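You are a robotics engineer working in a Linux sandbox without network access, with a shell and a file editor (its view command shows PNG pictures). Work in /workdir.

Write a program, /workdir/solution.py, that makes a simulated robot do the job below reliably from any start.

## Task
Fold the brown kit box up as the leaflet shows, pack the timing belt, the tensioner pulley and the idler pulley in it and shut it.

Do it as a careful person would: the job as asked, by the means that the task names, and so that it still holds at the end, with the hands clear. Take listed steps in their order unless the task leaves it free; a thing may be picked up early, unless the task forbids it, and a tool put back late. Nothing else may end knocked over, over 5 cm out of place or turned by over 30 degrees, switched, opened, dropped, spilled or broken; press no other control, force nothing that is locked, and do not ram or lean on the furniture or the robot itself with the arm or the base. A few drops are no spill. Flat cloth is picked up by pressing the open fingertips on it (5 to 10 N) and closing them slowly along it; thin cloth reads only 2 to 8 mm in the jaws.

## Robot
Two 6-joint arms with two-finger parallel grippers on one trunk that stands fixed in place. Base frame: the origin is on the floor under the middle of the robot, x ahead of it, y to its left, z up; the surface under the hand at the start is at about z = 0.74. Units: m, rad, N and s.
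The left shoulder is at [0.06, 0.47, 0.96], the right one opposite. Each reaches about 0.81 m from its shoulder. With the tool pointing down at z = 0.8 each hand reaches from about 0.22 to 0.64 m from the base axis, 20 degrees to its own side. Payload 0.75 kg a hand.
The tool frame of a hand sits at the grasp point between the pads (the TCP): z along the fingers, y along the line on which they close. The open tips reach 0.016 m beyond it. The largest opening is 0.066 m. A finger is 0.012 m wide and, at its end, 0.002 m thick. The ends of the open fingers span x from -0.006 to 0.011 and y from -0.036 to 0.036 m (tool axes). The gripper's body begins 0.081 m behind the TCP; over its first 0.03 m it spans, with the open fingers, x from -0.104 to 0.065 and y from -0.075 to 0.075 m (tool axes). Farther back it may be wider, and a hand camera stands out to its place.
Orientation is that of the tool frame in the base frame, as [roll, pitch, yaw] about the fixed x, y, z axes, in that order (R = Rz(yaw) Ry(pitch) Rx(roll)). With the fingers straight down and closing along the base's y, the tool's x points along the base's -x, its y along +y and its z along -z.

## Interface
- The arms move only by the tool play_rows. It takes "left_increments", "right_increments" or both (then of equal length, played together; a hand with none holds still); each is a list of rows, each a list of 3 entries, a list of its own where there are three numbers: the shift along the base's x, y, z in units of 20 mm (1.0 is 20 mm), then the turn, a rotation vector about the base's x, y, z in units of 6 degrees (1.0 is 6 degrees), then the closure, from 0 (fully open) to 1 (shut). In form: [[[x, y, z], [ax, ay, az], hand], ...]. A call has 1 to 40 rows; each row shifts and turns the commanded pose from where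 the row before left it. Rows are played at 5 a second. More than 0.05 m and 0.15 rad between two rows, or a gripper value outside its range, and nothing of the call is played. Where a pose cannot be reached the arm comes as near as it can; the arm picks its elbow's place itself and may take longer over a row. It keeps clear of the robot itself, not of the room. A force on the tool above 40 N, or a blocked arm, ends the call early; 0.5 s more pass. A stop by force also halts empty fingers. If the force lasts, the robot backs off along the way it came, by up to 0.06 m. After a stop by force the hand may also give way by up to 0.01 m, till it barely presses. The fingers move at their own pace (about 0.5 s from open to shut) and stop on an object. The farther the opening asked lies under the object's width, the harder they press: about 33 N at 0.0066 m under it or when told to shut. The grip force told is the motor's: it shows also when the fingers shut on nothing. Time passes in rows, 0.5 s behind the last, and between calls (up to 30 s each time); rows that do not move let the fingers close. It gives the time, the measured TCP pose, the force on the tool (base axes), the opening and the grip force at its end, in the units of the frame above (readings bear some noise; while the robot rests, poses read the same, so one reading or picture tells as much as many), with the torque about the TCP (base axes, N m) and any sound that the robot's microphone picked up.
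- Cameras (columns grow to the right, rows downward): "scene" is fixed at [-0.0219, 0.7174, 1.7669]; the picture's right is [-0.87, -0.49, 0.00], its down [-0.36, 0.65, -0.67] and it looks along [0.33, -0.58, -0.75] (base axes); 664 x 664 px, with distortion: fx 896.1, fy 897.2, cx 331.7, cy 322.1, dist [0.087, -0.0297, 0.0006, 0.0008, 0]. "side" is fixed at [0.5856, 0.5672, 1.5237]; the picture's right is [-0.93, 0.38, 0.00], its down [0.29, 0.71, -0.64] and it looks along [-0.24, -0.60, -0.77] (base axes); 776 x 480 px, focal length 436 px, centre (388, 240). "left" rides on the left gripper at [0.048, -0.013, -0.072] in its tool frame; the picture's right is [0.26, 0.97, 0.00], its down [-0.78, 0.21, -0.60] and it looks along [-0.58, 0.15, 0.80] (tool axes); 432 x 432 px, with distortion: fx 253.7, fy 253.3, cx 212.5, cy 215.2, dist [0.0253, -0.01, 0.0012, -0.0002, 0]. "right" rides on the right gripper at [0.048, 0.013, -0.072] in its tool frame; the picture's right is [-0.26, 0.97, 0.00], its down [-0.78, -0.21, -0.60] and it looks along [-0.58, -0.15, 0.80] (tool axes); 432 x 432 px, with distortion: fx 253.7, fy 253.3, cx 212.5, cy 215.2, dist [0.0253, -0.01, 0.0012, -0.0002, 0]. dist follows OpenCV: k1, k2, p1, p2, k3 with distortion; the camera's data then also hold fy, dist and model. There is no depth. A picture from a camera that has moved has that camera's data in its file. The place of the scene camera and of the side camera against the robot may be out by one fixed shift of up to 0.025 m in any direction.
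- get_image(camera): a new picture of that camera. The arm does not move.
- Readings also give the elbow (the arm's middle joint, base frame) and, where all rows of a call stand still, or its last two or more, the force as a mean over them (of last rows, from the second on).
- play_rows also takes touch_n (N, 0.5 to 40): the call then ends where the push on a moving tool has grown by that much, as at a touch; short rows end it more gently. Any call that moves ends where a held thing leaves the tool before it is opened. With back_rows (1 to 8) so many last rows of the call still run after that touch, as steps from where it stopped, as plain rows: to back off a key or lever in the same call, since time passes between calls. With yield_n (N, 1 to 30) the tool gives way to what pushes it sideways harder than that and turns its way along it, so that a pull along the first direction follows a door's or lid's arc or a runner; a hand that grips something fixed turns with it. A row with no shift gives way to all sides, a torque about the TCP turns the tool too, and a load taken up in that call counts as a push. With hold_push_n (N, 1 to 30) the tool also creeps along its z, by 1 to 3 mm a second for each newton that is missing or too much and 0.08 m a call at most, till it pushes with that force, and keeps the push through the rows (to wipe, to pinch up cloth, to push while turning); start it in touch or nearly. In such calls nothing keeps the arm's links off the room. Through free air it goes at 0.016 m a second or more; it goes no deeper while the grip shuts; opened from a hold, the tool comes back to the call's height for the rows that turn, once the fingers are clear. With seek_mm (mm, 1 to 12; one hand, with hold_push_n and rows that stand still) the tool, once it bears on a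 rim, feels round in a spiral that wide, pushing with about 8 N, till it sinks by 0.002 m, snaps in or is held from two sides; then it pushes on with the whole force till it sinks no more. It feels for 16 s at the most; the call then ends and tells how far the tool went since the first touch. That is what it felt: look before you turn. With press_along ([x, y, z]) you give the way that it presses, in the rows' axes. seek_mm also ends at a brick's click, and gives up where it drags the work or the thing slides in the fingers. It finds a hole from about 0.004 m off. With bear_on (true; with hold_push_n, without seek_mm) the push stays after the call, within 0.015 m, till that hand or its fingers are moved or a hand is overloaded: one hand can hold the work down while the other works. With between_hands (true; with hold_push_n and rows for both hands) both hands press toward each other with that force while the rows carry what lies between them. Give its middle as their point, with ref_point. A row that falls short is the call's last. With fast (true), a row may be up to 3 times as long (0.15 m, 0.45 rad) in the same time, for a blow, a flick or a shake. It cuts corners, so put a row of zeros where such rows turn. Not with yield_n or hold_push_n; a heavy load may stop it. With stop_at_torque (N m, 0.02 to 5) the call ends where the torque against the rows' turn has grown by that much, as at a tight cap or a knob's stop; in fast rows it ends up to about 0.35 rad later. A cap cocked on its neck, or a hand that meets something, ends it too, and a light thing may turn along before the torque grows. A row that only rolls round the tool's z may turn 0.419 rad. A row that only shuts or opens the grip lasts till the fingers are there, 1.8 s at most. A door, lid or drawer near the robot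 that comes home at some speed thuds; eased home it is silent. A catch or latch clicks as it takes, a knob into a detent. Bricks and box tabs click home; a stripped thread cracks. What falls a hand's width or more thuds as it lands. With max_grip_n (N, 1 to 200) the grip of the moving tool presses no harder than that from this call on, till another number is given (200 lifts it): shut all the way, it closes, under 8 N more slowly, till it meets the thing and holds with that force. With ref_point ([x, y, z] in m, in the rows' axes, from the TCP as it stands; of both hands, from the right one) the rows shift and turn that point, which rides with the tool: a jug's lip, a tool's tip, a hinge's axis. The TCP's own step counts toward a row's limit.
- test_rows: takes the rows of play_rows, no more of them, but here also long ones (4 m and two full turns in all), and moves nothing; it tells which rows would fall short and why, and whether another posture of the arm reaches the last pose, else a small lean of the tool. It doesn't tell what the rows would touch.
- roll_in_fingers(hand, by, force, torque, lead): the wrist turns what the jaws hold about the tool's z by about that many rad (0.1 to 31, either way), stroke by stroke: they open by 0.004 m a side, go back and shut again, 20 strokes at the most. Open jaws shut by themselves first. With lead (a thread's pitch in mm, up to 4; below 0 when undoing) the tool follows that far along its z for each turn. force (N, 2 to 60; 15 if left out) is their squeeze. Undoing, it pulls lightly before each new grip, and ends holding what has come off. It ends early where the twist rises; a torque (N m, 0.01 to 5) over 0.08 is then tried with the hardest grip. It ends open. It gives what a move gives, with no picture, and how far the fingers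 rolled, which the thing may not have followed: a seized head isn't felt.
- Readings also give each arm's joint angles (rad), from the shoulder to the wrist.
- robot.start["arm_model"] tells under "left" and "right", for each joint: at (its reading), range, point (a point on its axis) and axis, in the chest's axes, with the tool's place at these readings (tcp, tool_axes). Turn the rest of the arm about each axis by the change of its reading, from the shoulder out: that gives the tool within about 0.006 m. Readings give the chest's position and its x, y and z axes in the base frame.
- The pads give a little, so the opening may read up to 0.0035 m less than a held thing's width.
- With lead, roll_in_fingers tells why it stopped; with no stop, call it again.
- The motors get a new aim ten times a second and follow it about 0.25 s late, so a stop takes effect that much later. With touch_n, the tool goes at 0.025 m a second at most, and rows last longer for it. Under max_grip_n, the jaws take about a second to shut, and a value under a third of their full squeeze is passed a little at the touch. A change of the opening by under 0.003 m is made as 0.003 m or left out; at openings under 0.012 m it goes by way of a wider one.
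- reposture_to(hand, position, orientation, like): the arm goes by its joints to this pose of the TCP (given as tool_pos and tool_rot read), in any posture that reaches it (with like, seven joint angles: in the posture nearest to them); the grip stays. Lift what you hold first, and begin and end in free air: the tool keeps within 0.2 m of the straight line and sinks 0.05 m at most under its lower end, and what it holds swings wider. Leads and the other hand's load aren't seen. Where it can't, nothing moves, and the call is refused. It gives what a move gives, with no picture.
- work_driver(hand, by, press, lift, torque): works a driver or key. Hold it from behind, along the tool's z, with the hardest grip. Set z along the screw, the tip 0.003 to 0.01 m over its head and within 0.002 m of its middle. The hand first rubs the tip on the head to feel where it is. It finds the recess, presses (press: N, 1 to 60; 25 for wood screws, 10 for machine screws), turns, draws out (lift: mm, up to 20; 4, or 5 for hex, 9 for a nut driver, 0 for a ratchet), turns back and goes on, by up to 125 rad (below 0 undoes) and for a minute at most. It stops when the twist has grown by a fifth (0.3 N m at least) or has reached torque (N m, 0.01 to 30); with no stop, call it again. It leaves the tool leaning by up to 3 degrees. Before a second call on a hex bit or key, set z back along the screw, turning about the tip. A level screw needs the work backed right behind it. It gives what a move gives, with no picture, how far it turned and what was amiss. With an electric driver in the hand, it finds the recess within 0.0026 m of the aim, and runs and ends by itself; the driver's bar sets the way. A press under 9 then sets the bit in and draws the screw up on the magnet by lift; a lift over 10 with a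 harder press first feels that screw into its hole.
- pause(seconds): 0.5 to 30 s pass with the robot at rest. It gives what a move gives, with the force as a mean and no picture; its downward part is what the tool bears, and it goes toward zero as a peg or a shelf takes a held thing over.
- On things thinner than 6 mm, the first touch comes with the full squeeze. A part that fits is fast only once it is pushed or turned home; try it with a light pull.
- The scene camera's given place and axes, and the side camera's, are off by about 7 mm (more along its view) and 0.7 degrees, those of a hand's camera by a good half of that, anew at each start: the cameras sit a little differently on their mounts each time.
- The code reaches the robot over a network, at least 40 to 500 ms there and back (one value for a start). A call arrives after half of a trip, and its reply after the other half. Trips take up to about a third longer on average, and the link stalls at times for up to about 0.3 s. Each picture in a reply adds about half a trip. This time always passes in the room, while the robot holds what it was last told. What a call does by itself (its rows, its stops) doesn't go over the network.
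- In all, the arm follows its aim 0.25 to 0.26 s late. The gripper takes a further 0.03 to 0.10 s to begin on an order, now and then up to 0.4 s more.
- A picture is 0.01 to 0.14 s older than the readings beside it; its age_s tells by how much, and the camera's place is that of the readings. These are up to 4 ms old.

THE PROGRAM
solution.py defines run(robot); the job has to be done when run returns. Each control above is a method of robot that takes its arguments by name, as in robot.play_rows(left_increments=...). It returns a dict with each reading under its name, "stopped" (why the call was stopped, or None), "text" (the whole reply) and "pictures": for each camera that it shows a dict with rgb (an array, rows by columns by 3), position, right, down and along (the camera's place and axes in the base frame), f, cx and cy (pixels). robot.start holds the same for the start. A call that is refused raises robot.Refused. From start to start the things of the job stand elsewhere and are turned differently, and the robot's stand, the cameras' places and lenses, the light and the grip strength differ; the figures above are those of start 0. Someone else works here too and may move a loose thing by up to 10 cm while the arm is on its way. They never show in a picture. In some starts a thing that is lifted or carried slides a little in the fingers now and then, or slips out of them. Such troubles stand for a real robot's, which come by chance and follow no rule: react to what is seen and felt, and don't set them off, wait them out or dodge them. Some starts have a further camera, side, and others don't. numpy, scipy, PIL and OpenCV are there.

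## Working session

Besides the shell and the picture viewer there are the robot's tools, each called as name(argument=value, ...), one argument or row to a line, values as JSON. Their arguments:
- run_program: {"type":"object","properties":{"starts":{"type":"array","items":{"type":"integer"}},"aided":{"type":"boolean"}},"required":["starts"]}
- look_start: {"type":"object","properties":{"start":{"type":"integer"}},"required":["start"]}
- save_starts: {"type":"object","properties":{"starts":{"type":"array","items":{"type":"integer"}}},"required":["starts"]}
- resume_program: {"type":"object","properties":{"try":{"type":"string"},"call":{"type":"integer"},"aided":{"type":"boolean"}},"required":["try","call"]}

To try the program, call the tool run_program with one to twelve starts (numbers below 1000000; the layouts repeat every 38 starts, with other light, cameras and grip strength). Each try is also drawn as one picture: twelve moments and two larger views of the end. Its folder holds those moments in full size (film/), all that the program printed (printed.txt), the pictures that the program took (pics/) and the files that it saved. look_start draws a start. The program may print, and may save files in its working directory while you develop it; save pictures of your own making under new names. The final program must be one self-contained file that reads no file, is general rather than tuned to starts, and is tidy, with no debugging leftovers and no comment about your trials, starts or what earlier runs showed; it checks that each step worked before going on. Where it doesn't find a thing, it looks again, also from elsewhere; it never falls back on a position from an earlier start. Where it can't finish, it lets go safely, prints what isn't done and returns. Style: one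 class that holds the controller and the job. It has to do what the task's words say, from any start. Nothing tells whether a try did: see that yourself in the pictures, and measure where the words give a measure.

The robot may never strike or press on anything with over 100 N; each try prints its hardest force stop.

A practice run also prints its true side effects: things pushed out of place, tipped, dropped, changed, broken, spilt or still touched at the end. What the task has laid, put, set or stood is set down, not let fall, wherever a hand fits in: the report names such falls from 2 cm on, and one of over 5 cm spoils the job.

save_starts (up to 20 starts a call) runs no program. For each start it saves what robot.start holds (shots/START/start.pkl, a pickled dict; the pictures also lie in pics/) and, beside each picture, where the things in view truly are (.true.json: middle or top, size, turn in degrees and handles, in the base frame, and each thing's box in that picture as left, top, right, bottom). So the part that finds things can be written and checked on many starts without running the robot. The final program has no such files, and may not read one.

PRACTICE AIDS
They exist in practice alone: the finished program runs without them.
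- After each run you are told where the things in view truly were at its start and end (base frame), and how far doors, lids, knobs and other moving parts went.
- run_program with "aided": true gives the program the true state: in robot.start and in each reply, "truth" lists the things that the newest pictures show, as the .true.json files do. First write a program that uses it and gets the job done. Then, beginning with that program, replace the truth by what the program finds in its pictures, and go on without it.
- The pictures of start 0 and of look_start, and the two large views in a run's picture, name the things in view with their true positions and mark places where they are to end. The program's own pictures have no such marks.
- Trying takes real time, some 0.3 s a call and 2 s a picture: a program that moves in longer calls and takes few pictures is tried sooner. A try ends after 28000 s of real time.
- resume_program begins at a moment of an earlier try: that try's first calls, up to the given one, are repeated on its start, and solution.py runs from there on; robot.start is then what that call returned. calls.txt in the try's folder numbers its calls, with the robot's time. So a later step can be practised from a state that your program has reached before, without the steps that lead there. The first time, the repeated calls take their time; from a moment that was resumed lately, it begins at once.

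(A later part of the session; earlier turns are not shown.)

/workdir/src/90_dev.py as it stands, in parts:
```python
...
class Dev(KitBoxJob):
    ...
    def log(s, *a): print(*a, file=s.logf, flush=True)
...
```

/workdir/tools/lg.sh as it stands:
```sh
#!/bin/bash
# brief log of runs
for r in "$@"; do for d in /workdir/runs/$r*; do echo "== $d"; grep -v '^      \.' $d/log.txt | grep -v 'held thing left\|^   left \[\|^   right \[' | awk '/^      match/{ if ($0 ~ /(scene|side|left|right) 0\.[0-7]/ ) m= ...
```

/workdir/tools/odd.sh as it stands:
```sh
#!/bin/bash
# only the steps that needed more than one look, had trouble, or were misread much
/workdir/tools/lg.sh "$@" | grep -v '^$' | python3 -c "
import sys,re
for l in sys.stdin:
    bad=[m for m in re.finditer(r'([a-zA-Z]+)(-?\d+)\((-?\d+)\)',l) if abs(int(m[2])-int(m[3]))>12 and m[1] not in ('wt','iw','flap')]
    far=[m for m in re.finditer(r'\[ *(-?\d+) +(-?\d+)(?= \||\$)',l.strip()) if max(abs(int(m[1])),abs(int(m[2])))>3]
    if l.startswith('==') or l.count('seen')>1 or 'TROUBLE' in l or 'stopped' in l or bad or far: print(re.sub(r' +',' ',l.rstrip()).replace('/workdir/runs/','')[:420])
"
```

```bash
cd /workdir && tools/odd.sh 067; sed -n '/^26 /,$p' runs/067_start295/log.txt | sed 's/sN[0-9-]* //; s/sF[0-9-]* //; s/fw[0-9]* wt[0-9]* iw[0-9]* //; s/fe[NF][0-9]* //g; s/ e\[[^]]*\]//g' | tr -s ' ' | cut -c1-170
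```

```text
== 067_start127
19 turn_wing[1] t=746 | seen [-1 0 0] bw53(40) lid-12(4) wF84(80) [-1 -2
== 067_start166
== 067_start208
3 slide_blank t=140 | seen [-7 -9 12] [0 0 | seen [ 0 -5 4] [1 1 | seen [ 0 -4 2] [0 0
23 pack timing belt t=972 | low belt:left:0.55 | TROUBLE the timing belt is no longer where it was ['pack:1364', 'transfer:1279', 'take:1263'] | seen [0 0 0] [-1 -1 | seen [0 0 0] lid2(7) [-1 -1
== 067_start250
3 slide_blank t=92 | seen [ 8 -18 -1] [-1 1 | seen [ 2 -5 0] [-2 0
== 067_start295
3 slide_blank t=89 | seen [-8 8 -5] [0 0 | seen [-6 6 -4] [-1 -1 | seen [-4 5 -2] [-1 0
25 pack idler pulley t=1033 | low pulley:right:0.36 pulley:scene:0.00 | seen [ 7 37 2] bw34(11) lid-7(4) flap77(64) wN106(92) beF84(118) wF108(94) [ -1 -89
26 shut_lid t=1072 | seen [ 1 -104 -1] bw33(11) lid-24(4) flap57(64) beN88 wN97(92) beF84(118) wF100 [-1 -1 | seen [ 1 -10 -1] bw91 lid91 flap118(89) beN87(92) wF103(93) [-1 -1
== 067_start337
3 slide_blank t=156 | seen [ 8 -8 9] [1 1 | seen [ 3 -6 4] [1 1 | seen [ 2 -5 3] [0 1
8 pick_up_ear[1] t=386 | seen [1 0 0] feF10 [0 1 | seen [0 0 0] feF30 [-1 2
== 067_start377
3 slide_blank t=112 | seen [2 4 4] [-1 0 | seen [3 1 2] [-1 1
23 pack timing belt t=1021 | low belt:left:0.73 | TROUBLE the timing belt isn't in the jaws ['pack:1364', 'transfer:1286', 'set_down:1292'] | seen [0 0 0] bw44(37) lid-1(8) [-1 -1 | low belt:left:0.74 | seen [0 0 0] bw44(37) lid-1(8) [-1 -1
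== 067_start390
3 slide_blank t=112 | seen [-5 -3 10] [0 0 | seen [-1 -4 4] [ 0 -1 | seen [ 1 -4 2] [ 0 -1
8 pick_up_ear[1] t=345 | seen [1 0 0] feF-0 [0 1 | seen [0 0 0] feF18 [0 1
23 pack timing belt t=975 | low belt:left:0.39 belt:scene:0.48 belt:side:0.59 belt:left:0.00 belt:scene:0.47 belt:side:0.62 | seen [ 3 -4 1] bw44(36) lid-2(6) flap73(64) beN92(87) beF90 wF96(90) [-1 -7
24 pack tensioner pulley t=1025 | seen [0 0 0] bw44(37) lid-2(6) flap73(64) beN92(87) wF96(90) [-1 -7
25 pack idler pulley t=1059 | seen [0 0 0] bw44(37) lid-2(6) flap73(64) beN92(87) wF96(90) [-1 -7
== 067_start78
5 pick_up_ear[-1] t=187 | seen [3 0 0] feN2 [-1 -1 | seen [1 0 0] feN2 [-1 0 | seen [0 0 0] feN2 [-1 0 | seen [0 1 0] feN22 [ 0 -1
15 lift_front[] t=583 | seen [ 6 3 -1] fw0 [-2 0 | seen [5 5 0] fw19 [-1 0
20 pinch_wing[1] t=841 | seen [-7 -1 3] wF86 [-2 0 | seen [-3 -3 1] wF92 [-2 0
== 067_start87
3 slide_blank t=114 | seen [39 -2 12] [-1 1 | seen [20 -2 7] [-1 2 | seen [13 -2 5] [-1 2 | seen [ 9 -3 4] [-1 2 | seen [ 6 -4 3] [0 2
26 shut_lid t=1072
 .bring_lid_over:1177 F[ -3.3 -106.1 32.1] F[-4 -3 1] g0.0 | box [ -1 -89] -0 bw11 lid4 flap64 beN88 wN92 beF118
 .bring_lid_over:1178 F[ -0.8 -94.4 31.3] F[-3 -3 2] g0.0 | box [ -1 -89] -0 bw11 lid4 flap64 beN88 beF118 wF94
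 .bring_lid_over:1179 B[ -1.5 301.6 50.5] F[ 3 1 -4] g65.9 | box [ -1 -89] -0 bw11 lid4 flap64 beN88 beF118 wF94
 .bring_lid_over:1180 B[-0.1 66.2 58.8] F[-1 0 -4] g65.9 | box [ -1 -89] -0 bw11 lid4 beN88 wN92 beF118 wF94
 .bring_lid_over:1181 F[ 1.4 -134.7 35.1] F[ 3 4 -3] g0.0 | box [ 0 -105] -1 bw11 lid4 flap64 beN88 wN92 wF94
 .tuck_flap:1191 B[-1.1 61.3 53. ] F[-4 3 2] g65.9 | box [ 0 -105] -1 bw11 lid4 beN88 wN92 beF118 wF94
 .tuck_flap:1195 F[ -0.7 -107.8 86.9] F[-5 -3 3] g0.0 | box [ 0 -105] -1 bw11 lid4 beN88 wN92 beF118 wF94
 .tuck_flap:1198 F[ -0.4 -72.7 77. ] F[-5 -4 2] g0.0 B[-2. 55.5 55.9] F[-5 4 2] g65.9 | box [ 0 -105] -1 bw11 lid4 beN88 wN92 beF118 wF94
 .tuck_flap:1202 F[ 1.3 -74.9 74.3] F[1 0 2] g0.0 B[-1.8 55.6 54.3] F[-4 4 1] g65.9 | box [ 0 -105] -1 bw11 lid4 beN88 wN92 beF118 wF94
 .tuck_flap:1202 F[ 1.7 -77.2 67.5] F[0 1 2] g0.0 B[-0.6 55.4 53.8] F[-4 4 1] g65.9 | box [ 0 -105] -1 bw11 lid4 beN88 wN92 beF118 wF94
 .tuck_flap:1202 F[ 1.3 -77.5 63.7] F[1 1 2] g0.0 B[-0.6 54.8 52.9] F[-4 4 1] g65.9 | box [ 0 -105] -1 bw11 lid4 beN88 wN92 beF118 wF94
 .tuck_flap:1202 F[ 1.4 -79. 56.9] F[-1 -1 2] g0.0 B[-0.5 54.3 51.9] F[-4 4 1] g65.9 | box [ 0 -105] -1 bw11 lid4 beN88 wN92 beF118 wF94
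 .tuck_flap:1202 F[ 1.4 -79.3 54.4] F[-1 0 2] g0.0 B[-0.9 53.2 50.9] F[-4 4 2] g65.9 | box [ 0 -105] -1 bw11 lid4 beN88 wN92 beF118 wF94
 .tuck_flap:1202 F[ 1.5 -79.4 54.2] F[0 1 1] g0.0 B[-1.1 53.6 50.3] F[-5 4 1] g65.9 | box [ 0 -105] -1 bw11 lid4 beN88 wN92 beF118 wF94
 .tuck_flap:1203 F[ 4.5 -96. 55.1] F[ 5 4 -4] g0.0 | box [ 0 -105] -1 bw11 lid4 beN88 wN92 beF118 wF94
 .press_lid:1214 F[ 2.6 -62.9 61.4] F[1 1 1] g0.0 | box [ 0 -105] -1 bw11 lid4 beN88 wN92 beF118 wF94
 .press_lid:1218 F[ 1.9 -63.9 49.4] F[1 2 2] g0.0 | box [ 0 -105] -1 bw11 lid4 beN88 wN92 beF118 wF94
 .press_lid:1220 F[ 2.4 -64.5 45.6] F[0 1 2] g0.0 | box [ 0 -105] -1 bw11 lid4 beN88 wN92 beF118 wF94
 .press_lid:1224 B[ 2.1 94.6 75.4] F[ 5 -3 -3] g65.9 | box [ 0 -105] -1 wt82 iw98 bw11 lid4 flap64 beN88 wN92 beF118 wF94
 .press_lid:1225 F[ 3.9 -63. 69.8] F[ 0 1 -3] g0.0 | box [ 0 -105] -1 wt82 iw98 bw11 lid4 flap64 beN88 wN92 beF118 wF94
 seen [ 1 -104 -1] bw33(11) lid-24(4) flap57(64) beN88 wN97(92) beF84(118) wF100 [-1 -1
 .bring_lid_over:1177 F[ -1.6 -104.5 31.5] F[-3 -2 2] g0.0 | box [-1 -1] -0 bw11 lid4 flap64 beN88 wN92 beF118
 .bring_lid_over:1178 F[ 1.2 -96.5 31.7] F[-4 -3 1] g0.0 | box [-1 -1] -0 bw11 lid4 flap64 beN88 wN92 beF118
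 .bring_lid_over:1179 B[ -1. 306.9 50.4] F[-4 1 2] g65.9 | box [-1 -1] -0 bw19 lid8 flap64 beN88 wN92 beF118 wF94
 .bring_lid_over:1180 B[ 5. 68.2 63.9] F[-6 8 4] g65.9 | box [-1 -1] -0 bw91 lid54 flap64 beN93 wN92 beF121 wF94
 .bring_lid_over:1181 F[ 3.3 -139.8 32.2] F[ 3 1 -3] g0.0 | box [-1 -2] -0 bw91 lid54 flap64 beN94 wN92 beF121 wF94
 .tuck_flap:1191 B[ 4.2 62.8 57.9] F[-3 7 3] g65.9 | box [-1 -3] -0 bw91 lid67 flap64 beN94 wN92 beF121 wF94
 .tuck_flap:1195 F[ 0.4 -103.9 99.6] F[-5 -2 1] g0.0 | box [-1 -3] -0 bw91 lid68 flap64 beN94 wN92 beF121 wF94
 .tuck_flap:1198 F[ 4.2 -77. 90. ] F[-4 -7 2] g0.0 B[ 4.8 59.7 58.3] F[0 6 4] g65.9 | box [ 0 -6] -0 bw91 lid67 flap114 beN94 wN92 beF120 wF94
 .tuck_flap:1202 F[ 4.6 -77.7 83.6] F[ 1 -2 2] g0.0 B[ 4.6 59.4 58.7] F[-3 8 3] g65.9 | box [ 0 -6] -0 bw91 lid68 flap113 beN94 wN92 beF120 wF94
 .tuck_flap:1202 F[ 4.6 -78. 81.3] F[ 1 -2 2] g0.0 B[ 4.5 59.4 58.7] F[-4 9 2] g65.6 | box [ 0 -6] -0 bw91 lid68 flap113 beN94 wN92 beF120 wF94
 .tuck_flap:1202 F[ 4.8 -79.4 78.3] F[ 0 -2 2] g0.0 B[ 5. 58.6 57.9] F[-4 10 5] g65.9 | box [ 1 -6] -0 bw91 lid70 flap113 beN94 wN92 beF120 wF94
 .tuck_flap:1202 F[ 4.1 -80.8 73.3] F[ 1 -2 1] g0.0 B[ 4.7 58.1 56.8] F[-6 10 4] g65.9 | box [ 1 -6] -0 bw91 lid72 flap113 beN94 wN92 beF120 wF94
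 .tuck_flap:1202 F[ 4.3 -81.8 67.1] F[ 0 -2 2] g0.0 B[ 5.1 57.8 55.5] F[-6 10 4] g65.9 | box [ 1 -6] -0 bw91 lid74 flap112 beN94 wN92 beF120 wF94
 .tuck_flap:1202 F[ 4.2 -83.1 61. ] F[ 0 -3 1] g0.0 B[ 4.9 57.3 54.4] F[-5 9 3] g65.9 | box [ 1 -6] -0 bw91 lid76 flap110 beN94 wN92 beF120 wF94
 .tuck_flap:1202 F[ 4. -83.9 55.5] F[ 0 -2 2] g0.0 B[ 5.3 56.9 53.6] F[-6 11 4] g65.9 | box [ 1 -6] -0 bw91 lid78 flap109 beN94 wN92 beF120 wF94
 .tuck_flap:1202 F[ 4.4 -84.6 54. ] F[ 0 -2 1] g0.0 B[ 5.4 56.7 52.8] F[-6 12 4] g65.9 | box [ 1 -6] -0 bw91 lid80 flap109 beN94 wN92 beF120 wF94
 .tuck_flap:1202 F[ 5.4 -86.2 53.9] F[ 1 -3 0] g0.0 B[ 6.4 54.7 52.5] F[-6 11 8] g65.9 | box [ 2 -8] -0 bw91 lid80 flap111 beN94 wN92 beF120 wF94
 .tuck_flap:1203 F[ 1.9 -96.3 56.7] F[ 5 3 -3] g0.0 | box [ 2 -10] -0 bw91 lid82 flap95 beN94 wN92 beF120 wF94
 .press_lid:1214 F[ 1.7 -63.1 63.8] F[0 0 3] g0.0 | box [ 2 -10] -0 bw91 lid85 flap94 beN93 wN92 beF120 wF94
 .press_lid:1218 F[ 1.7 -63.5 53.2] F[1 1 4] g0.0 | box [ 1 -10] -0 bw91 lid89 flap91 beN92 wN92 beF118 wF94
 .press_lid:1220 F[ 1.5 -63.9 49.3] F[-1 2 3] g0.0 | box [ 1 -10] -0 bw91 lid90 flap90 beN92 wN92 beF118 wF94
 .press_lid:1224 B[ 4.2 90.1 79.3] F[ 5 -6 -2] g65.9 | box [ 1 -11] -0 bw91 lid91 flap89 beN92 wN92 beF117 wF93
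 .press_lid:1225 F[ 2.7 -64.1 71.7] F[ 0 -1 -3] g0.0 | box [ 1 -11] -0 bw91 lid91 flap89 beN92 wN92 beF117 wF93
 seen [ 1 -10 -1] bw91 lid91 flap118(89) beN87(92) wF103(93) [-1 -1
```

```bash
cd /workdir && cat > tools/st.sh <<'EOF'
#!/bin/bash
# st.sh RUN FROM TO: detailed log of steps
sed -n "/^$2 /,/^$3 /p" /workdir/runs/$1/log.txt | sed -E 's/ (sN|sF|fw|wt|iw|feN|feF)(8[0-9]|9[0-9])\b//g' | tr -s ' ' | cut -c1-${4:-150}
EOF
chmod +x tools/st.sh; tools/st.sh 067_start295 24 26; tools/st.sh 067_start390 23 24
```

```text
24 pack tensioner pulley t=992
 match tensioner pulley right 0.89 [ 498.5 -426. 0. ] [-4.8 -1.4]
 .take:1260 B[ 82.1 418.6 105.7] e[0.9 0.5 0.7] F[-5 0 1] g65.6 | box [ 0 -1] -0 bw38 lid7 flap64 beN88 wN92 beF90 wF94
 match tensioner pulley right 0.90 [ 500. -426. 0.] [-3.3 -1.4]
 .take:1260 B[ 81.7 418.9 40.8] e[-1. 0.7 0.8] F[ 1 -1 2] g65.6 | box [ 0 -1] -0 bw38 lid7 flap64 beN88 wN92 beF90 wF94
 match tensioner pulley right 0.90 [ 500. -426. 0.] [-3.3 -1.4]
 .take:1265 B[ 82.3 418.4 4.7] e[-0.4 0.2 -0.3] F[0 0 1] g65.6 | box [ 0 -1] -0 bw38 lid7 flap64 beN88 wN92 beF90 wF94
 .take:1266 B[ 82.2 418.3 4.2] e[-0.5 0.1 -0.8] F[-2 0 4] g52.7 | box [ 0 -1] -0 bw38 lid7 flap64 beN88 wN92 beF90 wF94
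 .transfer:1283 B[ 81.4 418.7 19.9] e[-1.2 0.5 -5.1] F[ 2 0 -5] g52.7 | box [ 0 -1] -0 bw38 lid7 flap64 beN88 wN92 beF90 wF94
 .set_down:1295 B[-39.1 37.7 62. ] e[-1.2 -0.4 -3. ] F[ 1 0 -1] g52.7 | box [ 0 -1] -0 bw38 lid7 beN88 wN92 beF90 wF94
 .set_down:1297 B[-39.5 37.6 8.2] e[-1.6 -0.5 0.2] F[-1 1 6] g52.7 | box [ 0 -1] -0 bw38 lid7 beN88 wN92 beF90 wF94
 .set_down:1298 B[-39.3 37.3 8. ] e[-1.4 -0.7 0. ] F[-1 0 2] g64.5 | box [ 0 -1] -0 bw38 lid7 beN88 wN92 beF90 wF94
 .set_down:1299 B[-38.4 35.7 63.9] e[-0.5 -2.2 -1.1] F[ 1 0 -4] g64.5 | box [ 0 -1] -0 bw38 lid7 beN88 wN92 beF90 wF94
 match tensioner pulley right 0.83 [360.7 -48.7 0. ] [ 0.4 -0.1]
 seen [0 0 0] [ 0 -1
25 pack idler pulley t=1033
 match idler pulley right 0.36 [ 525.5 -631.5 0. ] [ 155.2 -303.9]
 match idler pulley scene 0.00 [ 500. -270. 0.] [129.7 57.6]
 match idler pulley side 0.81 [ 368. -328.5 0. ] [-2.3 -0.9]
 .take:1260 B[-42.6 313.6 106.1] e[ 2.1 -1.1 1.1] F[1 0 1] g64.5 | box [ 0 -1] -0 bw38 lid7 flap64 beN88 wN92 beF90 wF94
 match idler pulley right 0.94 [ 366.5 -328.5 0. ] [-3.8 -0.9]
 .take:1260 B[-46.1 314.5 41.1] e[ 0.1 -0.2 1.1] F[1 1 3] g64.5 | box [ 3 -38] 1 bw21 lid5 flap78 beN88 wN92 beF90 wF94
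 match idler pulley right 0.90 [ 366.5 -328.5 0. ] [-3.8 -0.9]
 .take:1265 B[-47.6 314.9 4.5] e[-1.3 0.3 -0.4] F[1 1 3] g64.5 | box [ 4 -53] 2 bw11 lid4 flap78 beN88 wN92 beF90 wF94
 .take:1266 B[-47.9 315.6 4.1] e[-1.7 0.8 -0.9] F[-1 1 7] g46.7 | box [ 4 -53] 2 bw11 lid4 flap64 beN88 wN92 beF90 wF94
 .transfer:1283 B[-48.6 316.4 22.8] e[-2.3 1.6 -2.2] F[-1 1 -5] g46.7 | box [ 4 -53] 2 bw11 lid4 flap64 beN88 wN92 beF90 wF94
 .set_down:1295 B[37.3 38.2 63. ] e[-2.7 0.2 -2. ] F[1 0 2] g46.7 | box [ 4 -53] 2 bw11 lid4 beN88 wN92 beF90 wF94
 .set_down:1297 B[34.1 33.1 9.4] e[-5.9 -4.8 1.4] F[-2 1 4] g47.0 | box [ 8 -52] 2 bw12 lid4 beN88 wN92 beF130 wF94
 .set_down:1298 B[35.2 33.8 7.7] e[-4.8 -4.2 -0.3] F[-2 1 4] g58.9 | box [ 8 -52] 2 bw11 lid4 beN88 wN92 beF140 wF94
 .set_down:1299 B[35.3 34.4 62.8] e[-4.8 -3.5 -2.2] F[ 1 -1 -3] g59.1 | box [ 8 -52] 2 bw11 lid4 beN88 wN92 beF118 wF94
 match idler pulley right 0.91 [434.1 -37.7 0. ] [-0.1 0.9]
 seen [ 7 37 2] bw34(11) lid-7(4) flap77(64) wN106(92) beF84(118) wF108(94) [ -1 -89
26 shut_lid t=1072
23 pack timing belt t=975
 match timing belt left 0.39 [401. 331.5 -48. ] [40.6 -4.3]
 match timing belt scene 0.48 [320. 313.5 80. ] [-40.4 -22.3]
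 match timing belt side 0.59 [362. 334.5 6. ] [ 1.6 -1.3]
 match timing belt left 0.00 [ 221. -139.5 86. ] [-139.4 -475.3]
 match timing belt scene 0.47 [320. 315. 80.] [-40.4 -20.8]
 match timing belt side 0.62 [360.5 336. 6. ] [0.1 0.2]
 match timing belt left 0.95 [359. 336. 6.] [-1.4 0.2]
 .take:1260 B[-50.2 324.9 104.9] e[-0.7 0.7 -0.1] F[-4 2 1] g65.6 | box [-1 -1] -0 bw38 lid7 flap64 beN87 wN94 beF89 wF90
 match timing belt left 0.99 [359. 336. 6.] [-1.4 0.2]
 .take:1260 B[-48.8 323.6 40.2] e[ 0.6 -0.7 0.2] F[ 1 -1 2] g65.6 | box [ 2 -11] 1 bw36 lid6 flap64 beN87 wN94 beF89 wF90
 match timing belt left 0.97 [357.5 336. 6. ] [-2.9 0.2]
 .take:1265 B[-50.6 324.6 5.3] e[0.4 0.3 0.3] F[0 0 2] g65.6 | box [ 2 -11] 1 bw36 lid6 flap64 beN87 wN94 beF89 wF90
 .take:1266 B[-50.8 324.3 5.1] e[0.2 0. 0.1] F[ 2 -1 6] g40.6 | box [ 2 -11] 1 bw36 lid6 flap64 beN87 wN94 beF89 wF90
 .transfer:1283 B[-52.1 324.7 23. ] e[-1.1 0.4 -2. ] F[ 0 0 -5] g40.6 | box [ 2 -11] 1 bw36 lid6 flap64 beN87 wN94 beF89 wF90
 .set_down:1295 B[-2.9 37.6 64.5] e[-2.9 -0.4 -0.5] F[1 0 0] g40.6 | box [ 2 -11] 1 bw36 lid6 beN87 wN94 beF89 wF90
 .set_down:1297 B[-2.1 37.2 9.1] e[-2.1 -0.8 1.1] F[0 1 6] g40.6 | box [ 2 -11] 1 bw36 lid6 beN87 wN94 beF89 wF90
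 .set_down:1298 B[-1.7 36.4 7.9] e[-1.7 -1.6 -0.1] F[1 0 1] g53.4 | box [ 2 -11] 1 bw36 lid6 beN87 wN94 beF89 wF90
 .set_down:1299 B[-1.7 37. 64.2] e[-1.7 -1. -0.8] F[ 0 0 -4] g53.4 | box [ 2 -11] 1 bw36 lid6 beN87 wN94 beF89 wF90
 match timing belt left 0.97 [400.5 48.4 -2. ] [1. 1.7]
 seen [ 3 -4 1] bw44(36) lid-2(6) flap73(64) beN92(87) beF90 wF96(90) [-1 -7
24 pack tensioner pulley t=1025
```

```bash
cd /workdir && tools/st.sh 067_start87 3 4; tools/st.sh 067_start78 5 6 110;  tools/st.sh 067_start78 15 16 130; ls runs/067_start295/pics | tail -32 | grep png | paste -sd' '; tools/st.sh 067_start390 2 3 | grep -v match | head -20
```

```text
3 slide_blank t=114
 .slide_blank:835 B[ 36.3 191.2 17.8] e[6.3 1.2 1.8] F[ 1 -2 1] g0.0 | box [-1 2] -1 
 .slide_blank:835 F[ 0.7 -100.5 14. ] e[ 0.7 -0.4 -2. ] F[1 0 2] g0.0 | box [-1 2] -1 
 .slide_blank:840 B[ 29.1 188.2 32.8] e[-0.9 -1.9 -1.2] F[ 1 0 -2] g0.0 F[ -1. -100.9 33.1] e[-1. -0.9 -0.9] F[-1 -1 -3] g0.0 | box [37 -1] 12 
 seen [39 -2 12] [-1 1
 .slide_blank:835 B[ 31.2 189.9 14.3] e[ 1.2 -0.1 -1.7] F[1 0 2] g0.0 | box [-1 1] -0 
 .slide_blank:835 F[ -2. -102.3 20.8] e[-2. -2.3 4.8] F[ 1 -1 1] g0.0 | box [-1 1] -0 
 .slide_blank:840 B[ 30.6 188.9 34.3] e[ 0.6 -1.1 0.3] F[ 0 0 -3] g0.0 F[ 0.9 -99.4 29.4] e[ 1. 0.6 -4.6] F[ 0 0 -2] g0.0 | box [19 0] 7 
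 seen [20 -2 7] [-1 2
 .slide_blank:835 B[ 32.4 191.1 13.1] e[ 2.3 1. -2.9] F[0 0 2] g0.0 | box [-1 2] -0 
 .slide_blank:835 F[ -1.2 -101.1 17.9] e[-1.2 -1.1 1.9] F[ 1 -1 2] g0.0 | box [-1 2] -0 
 .slide_blank:840 B[ 30.1 189. 31.7] e[ 0.1 -1. -2.3] F[ 0 1 -3] g0.0 F[ -0.7 -98.2 31.5] e[-0.7 1.8 -2.5] F[ 0 0 -2] g0.0 | box [12 0] 5 
 seen [13 -2 5] [-1 2
 .slide_blank:835 B[ 30.8 190.4 16.2] e[0.8 0.4 0.2] F[ 0 -1 1] g0.0 | box [-1 2] -0 
 .slide_blank:835 F[ 1.2 -99.1 18. ] e[1.1 0.9 2. ] F[1 0 2] g0.0 | box [-1 2] -0 
 .slide_blank:840 B[ 31.4 190.5 34.1] e[1.3 0.5 0.1] F[ 0 0 -3] g0.0 F[ -0.5 -100.3 33.4] e[-0.5 -0.3 -0.6] F[-1 -1 -3] g0.0 | box [ 8 -1] 3 
 seen [ 9 -3 4] [-1 2
 .slide_blank:835 B[ 28.5 192.9 17.4] e[-1.6 2.8 1.4] F[0 0 2] g0.0 | box [-1 2] -1 
 .slide_blank:835 F[ 0.8 -98.3 17.9] e[0.7 1.7 1.9] F[0 0 1] g0.0 | box [-1 2] -1 
 .slide_blank:840 B[ 32.9 191.3 33.3] e[ 2.8 1.3 -0.7] F[ 0 -1 -4] g0.0 F[ -0.6 -100.6 32. ] e[-0.6 -0.7 -2. ] F[ 0 -1 -3] g0.0 | box [ 6 -2] 2 
 seen [ 6 -4 3] [0 2
4 survey 0.1 t=214
5 pick_up_ear[-1] t=187
 .pin:768 B[ 3.4 60. 12.6] e[-1.5 0.1 -1.4] F[-3 3 4] g0.0 | box [-1 1] -0 
 .pin:769 B[ 5.7 58.3 7. ] e[ 0.6 -1.7 2. ] F[-6 4 24] g0.0 | box [0 0] -0 
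 .pick_up_ear:851 F[-117.4 -119.3 15.8] e[0.6 1.8 2.9] F[0 1 1] g66.0 | box [ 2 -1] -0 
 .pick_up_ear:852 F[-119.6 -122.7 2.6] e[-1.6 -1.7 -0.3] F[0 0 3] g65.5 | box [ 2 -1] -0 
 .pick_up_ear:856 F[-115.9 -114.9 6.6] e[3.3 6.7 3.6] F[ 3 2 -3] g66.0 | box [ 2 -1] -0 
 .pick_up_ear:858 F[-115.6 -108. 9.2] e[0.2 6.5 3.6] F[-3 -3 2] g66.0 | box [ 2 -1] -0 
 .pick_up_ear:858 F[-113.7 -98.9 12.5] e[1.5 8.7 3.8] F[-2 -4 2] g66.0 | box [ 2 -1] -0 
 .pick_up_ear:858 F[-112.6 -88.1 15.5] e[ 0.7 10.3 3.6] F[-1 -4 0] g66.0 | box [ 2 -1] -0 
 .pick_up_ear:861 F[-112. -64.2 74.1] e[ 0.4 -2.4 -0.1] F[ 3 5 -2] g66.0 | box [ 2 -1] -0 
 seen [3 0 0] feN2 [-1 -1
 .pick_up_ear:851 F[-119.5 -120.1 14.3] e[-1.6 0.9 1.4] F[0 1 1] g66.0 | box [-1 -1] 0 
 .pick_up_ear:852 F[-118.4 -124.4 2.3] e[-0.3 -3.2 -0.6] F[-3 -2 8] g66.0 | box [-1 -1] 0 
 .pick_up_ear:856 F[-111.8 -116.3 6.3] e[6.3 7.1 3.4] F[ 2 2 -3] g66.0 | box [-1 -1] 0 
 .pick_up_ear:858 F[-109.2 -110.2 7.4] e[2.7 5.7 2.3] F[-2 -3 2] g66.0 | box [-1 -1] 0 
 .pick_up_ear:858 F[-106.8 -100.3 9.4] e[2.3 9.4 2.6] F[-2 -3 1] g66.0 | box [-1 -1] 0 
 .pick_up_ear:858 F[-104.3 -88.9 11.8] e[ 2.1 10.9 3.2] F[-3 -4 2] g66.0 | box [-1 -1] 0 
 .pick_up_ear:861 F[-102.6 -62.5 71.1] e[ 1.5 -0. 0.6] F[ 4 5 -1] g66.0 | box [-1 -1] 0 
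 seen [1 0 0] feN2 [-1 0
 .pick_up_ear:851 F[-119.3 -118.4 12.9] e[-1.2 2.6 -0. ] F[0 0 2] g66.0 | box [-1 0] 0 
 .pick_up_ear:852 F[-115.7 -122.6 2.5] e[ 2.3 -1.5 -0.4] F[ 0 -2 8] g65.8 | box [0 0] 0 
 .pick_up_ear:856 F[-110.7 -116.1 4.7] e[4.9 5.6 1.8] F[-2 -2 0] g66.0 | box [0 0] 0 
 .pick_up_ear:858 F[-106.8 -114.3 4.5] e[3.9 1.6 0.6] F[-3 -5 2] g66.0 | box [0 0] 0 
 .pick_up_ear:858 F[-102. -114.2 4.4] e[ 4.8 -0.2 0.3] F[-5 -7 2] g66.0 | box [0 0] 0 
 .pick_up_ear:858 F[ -99.5 -114.2 3.3] e[ 2.7 -0.1 -0.7] F[-8 -8 4] g66.0 | box [0 0] 0 
 .pick_up_ear:861 F[-97.2 -91.6 62.2] e[ 2.6 -3.6 -0.4] F[ 3 4 -2] g66.0 | box [0 0] 0 
 seen [0 0 0] feN2 [-1 0
 .pick_up_ear:851 F[-120. -122.6 14.9] e[-2.1 -1.6 2. ] F[0 1 3] g66.0 | box [-1 0] 0 
 .pick_up_ear:852 F[-120. -121.9 2.4] e[-2. -0.8 -0.5] F[-5 -4 12] g66.0 | box [-1 0] 0 
 .pick_up_ear:856 F[-117.7 -114.1 3.9] e[2. 7. 0.9] F[ 0 -1 -2] g66.0 | box [-1 0] 0 
 .pick_up_ear:858 F[-117.4 -113.8 2.9] e[ 0.6 0.2 -0.3] F[ -5 -10 6] g66.0 | box [-1 0] 0 
 .pick_up_ear:858 F[-117.4 -113.6 2.5] e[ 0.2 0.2 -0.2] F[ -6 -12 8] g66.0 | box [-1 0] 0 
 .pick_up_ear:858 F[-117.2 -113.4 2.5] e[ 0.4 0.2 -0.1] F[ -9 -14 13] g66.0 | box [-1 0] 0 
 .pick_up_ear:861 F[-114.2 -87. 60.1] e[ 3.1 0. -2. ] F[ 3 3 -2] g66.0 | box [0 0] 0 feN21
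 seen [0 1 0] feN22 [ 0 -1
6 lift_side[-1] t=281
15 lift_front[] t=583
 .lift_front:974 F[ -78.4 -214.9 9.8] e[-0.3 0.2 0.9] F[-3 0 2] g0.0 | box [-2 -1] -0 beN86 feF75 beF91
 .lift_front:975 B[-96.2 6.9 57.8] e[ 0.4 -3. 1.8] F[ 0 -1 2] g40.0 | box [-2 -1] -0 beN86 sF77 feF75 beF91
 .lift_front:976 B[-95.4 10.6 24.9] e[ 1.1 0.6 -1.1] F[0 0 2] g40.0 | box [-2 -1] -0 beN86 sF77 feF75 beF91
 .lift_front:977 B[-95.9 11.2 23.8] e[ 0.7 1.1 -2.2] F[0 1 4] g1.9 | box [ 1 -1] -0 beN86 sF77 feF75 beF91
 .lift_front:980 B[-95.4 12.3 51.1] e[ 1.1 2.3 -2.9] F[ 0 0 -4] g1.9 | box [0 0] -0 beN86 sF77 feF75 beF91
 .lift_front:981 F[ -72. -186.1 4.6] e[ 5.8 -8.1 -1.3] F[-3 -7 2] g0.0 | box [4 4] -0 beN86 sF77 feF75 beF91
 .lift_front:982 B[-92.1 17. 23.6] e[ 4.4 6.9 -2.3] F[-2 7 13] g1.9 | box [4 4] -0 fw8 wt5 iw4 beN86 sF77 feF75 beF91
 .lift_front:983 F[ -76.7 -150.5 69.6] e[1.3 0.8 0.7] F[ 0 -1 -3] g13.9 | box [4 4] -0 beN86 sF77 feF75 beF91
 .lift_front:985 F[ -73.3 -217.4 20.9] e[ 4.6 -2.4 0.9] F[ 4 1 -3] g0.0 | box [4 4] -0 beN86 sF77 feF75 beF91
 .lift_front:986 B[-92.5 16.4 21.2] e[ 4. 6.2 -4.7] F[-2 5 1] g30.0 | box [4 4] -0 beN86 sF77 feF75 beF91
 seen [ 6 3 -1] fw0 [-2 0
 .lift_front:974 F[ -76.9 -216.8 6.3] e[ 1.1 -1.8 -2.7] F[-3 -1 3] g0.0 | box [-2 0] 1 beN86 feF75 beF91
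 .lift_front:975 B[-97.8 5.8 59. ] e[-1.2 -4.2 3. ] F[ 0 -1 2] g40.0 | box [-2 0] 1 beN86 sF77 feF75 beF91
 .lift_front:976 B[-93.9 12.2 25.7] e[ 2.6 2.2 -0.4] F[ 1 -1 2] g40.0 | box [-2 0] 1 beN86 sF77 feF75 beF91
 .lift_front:977 B[-94. 12.8 23.3] e[ 2.5 2.8 -2.7] F[ 2 -2 4] g2.1 | box [2 1] 1 beN86 sF77 feF75 beF91
 .lift_front:980 B[-93.8 13.5 50.6] e[ 2.8 3.4 -3.4] F[ 0 -1 -4] g1.9 | box [2 1] -0 beN86 sF77 feF75 beF91
 .lift_front:981 F[ -76.5 -183. 4.8] e[ 1.4 -5. -1.2] F[-2 -6 2] g0.0 | box [5 4] -0 beN86 sF77 feF75 beF91
 .lift_front:982 B[-92.2 18.2 23.2] e[ 4.4 8.1 -2.8] F[ 2 -1 12] g1.9 | box [4 6] -0 fw9 wt4 iw3 beN86 sF77 feF75 beF91
 .lift_front:983 F[ -77.2 -153.1 68.9] e[ 0.7 -1.9 -0. ] F[-1 -4 -3] g13.7 | box [4 6] -0 fw41 wt12 iw10 beN86 sF77 feF75 beF91
 .lift_front:985 F[ -78.5 -213.5 21. ] e[-0.5 1.6 1. ] F[ 4 0 -5] g0.0 | box [4 6] -0 fw19 beN86 sF77 feF75 beF91
 .lift_front:986 B[-93.4 18.1 22.8] e[ 3.2 8. -3.2] F[-3 5 3] g30.0 | box [4 6] -0 fw19 beN86 sF77 feF75 beF91
 seen [5 5 0] fw19 [-1 0
16 lock_front t=648
519_side.png 521_right.png 523_right.png 533_right.png 536_left.png 537_right.png 538_scene.png 539_side.png 567_left.png 568_right.png 569_scene.png 570_side.png 600_left.png 601_right.png 602_scene.png 603_side.png
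2 clear_bench t=85
 seen [0 0 0] [1 0
3 slide_blank t=112
```

```bash
cd /workdir && for r in runs/066_* runs/067_*; do grep 'lift_front:98[13]' $r/log.txt | sed -E 's/ (sN|sF|feN|feF|beN|beF)[0-9-]+//g; s/ *.lift_front:98.//; s/ g[0-9.]+//' | tr -s ' ' | paste - - | cut -c1-170; done
```

```text
 F[ -74.3 -185.9 3.7] e[ 3.5 -7.8 -2.1] F[-4 -7 1] | box [5 4] 0	 F[ -74.6 -153.7 69.7] e[ 3.3 -2.5 0.8] F[-1 -4 -1] | box [7 3] -1 fw44 wt11 iw10
 F[ -72.4 -186.8 4.1] e[ 5.4 -8.7 -1.7] F[-2 -7 2] | box [6 6] 0	 F[ -74.6 -154. 70.1] e[ 3.3 -2.8 1.2] F[-2 -4 -2] | box [6 7] 0 fw42 wt11 iw10
 F[ -75.6 -184.4 3.6] e[ 2.2 -6.4 -2.3] F[-2 -6 1] | box [7 5] -0	 F[ -76.6 -153. 69.2] e[ 1.3 -1.8 0.2] F[ 0 -3 -4] | box [8 4] -0 fw44 wt11 iw10
 F[ -72.7 -188.3 3.6] e[ 5. -10.2 -2.2] F[-1 -7 2] | box [1 3] 1	 F[ -74.7 -155.4 68.7] e[ 3.2 -4.1 -0.2] F[-1 -4 -1] | box [2 4] 1 fw42 wt11 iw10
 F[ -75.1 -186.1 5. ] e[ 2.8 -8. -0.9] F[-2 -7 2] | box [8 3] 0	 F[ -77. -153.5 70.1] e[ 1. -2.3 1.2] F[-1 -4 -3] | box [8 2] 0 fw44 wt11 iw10
 F[ -76. -183. 4.1] e[ 1.9 -5. -1.8] F[-3 -6 2] | box [4 6] 1	 F[ -75.9 -153.5 69.3] e[ 2.1 -2.3 0.3] F[-1 -5 -2] | box [6 4] 1 fw42 wt12 iw10
 F[ -74.5 -185.5 4.3] e[ 3.3 -7.4 -1.6] F[-1 -5 2] | box [3 4] -1	 F[ -75.8 -153.5 67.6] e[ 2.2 -2.3 -1.3] F[-2 -5 -1] | box [3 6] -1 fw40 wt12 iw11
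 F[ -74. -186.4 5.4] e[ 3.7 -8.3 -0.5] F[-3 -8 2] | box [8 2] -0	 F[ -76.3 -152.5 70.8] e[ 1.6 -1.3 1.9] F[-1 -4 -1] | box [7 2] -0 fw44 wt11 iw10
 F[ -74.8 -184.8 5. ] e[ 3. -6.8 -1. ] F[-2 -6 3] | box [5 4] 1	 F[ -76.5 -153.4 70.1] e[ 1.4 -2.2 1.2] F[-2 -4 -3] | box [5 4] 0 fw43 wt11 iw10
 F[ -73.8 -186.8 3.7] e[ 3.9 -8.7 -2.1] F[-2 -8 2] | box [5 3] 0	 F[ -74.3 -154. 69.4] e[ 3.7 -2.6 0.6] F[-1 -4 -1] | box [6 4] -1 fw41 wt12 iw11
 F[ -74.9 -185.2 4.5] e[ 3.1 -7.1 -1.5] F[-3 -8 2] | box [7 3] 0	 F[ -76. -152.6 70.2] e[ 1.9 -1.5 1.2] F[ 0 -4 -3] | box [6 3] 0 fw45 wt10 iw9
 F[ -74.7 -183.9 5.1] e[ 3.1 -5.9 -0.8] F[-3 -6 2] | box [7 4] 1	 F[ -75.8 -153.4 69.4] e[ 2.1 -2.2 0.5] F[-2 -6 -1] | box [7 4] 1 fw44 wt11 iw10
 F[ -74.8 -182.8 3.1] e[ 3. -4.7 -2.8] F[-3 -3 2] | box [5 5] 0	 F[ -75.6 -153.5 68.7] e[ 2.3 -2.2 -0.1] F[-2 -5 -2] | box [6 5] 0 fw40 wt12 iw11
 F[ -74.9 -183.4 4.1] e[ 2.9 -5.4 -1.8] F[-3 -4 2] | box [6 4] 1	 F[ -75.4 -154.6 69.4] e[ 2.5 -3.4 0.4] F[-1 -4 -1] | box [7 4] -0 fw41 wt12 iw11
 F[ -72. -186.1 4.6] e[ 5.8 -8.1 -1.3] F[-3 -7 2] | box [4 4] -0	 F[ -76.7 -150.5 69.6] e[1.3 0.8 0.7] F[ 0 -1 -3] | box [4 4] -0
 F[ -76.5 -183. 4.8] e[ 1.4 -5. -1.2] F[-2 -6 2] | box [5 4] -0	 F[ -77.2 -153.1 68.9] e[ 0.7 -1.9 -0. ] F[-1 -4 -3] | box [4 6] -0 fw41 wt12 iw10
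 F[ -74.4 -184.8 4.5] e[ 3.3 -6.7 -1.4] F[-2 -7 2] | box [7 3] -0	 F[ -76.4 -153.3 67.9] e[ 1.5 -2.2 -1.1] F[-2 -4 -2] | box [5 4] -0 fw43 wt11 iw10
```

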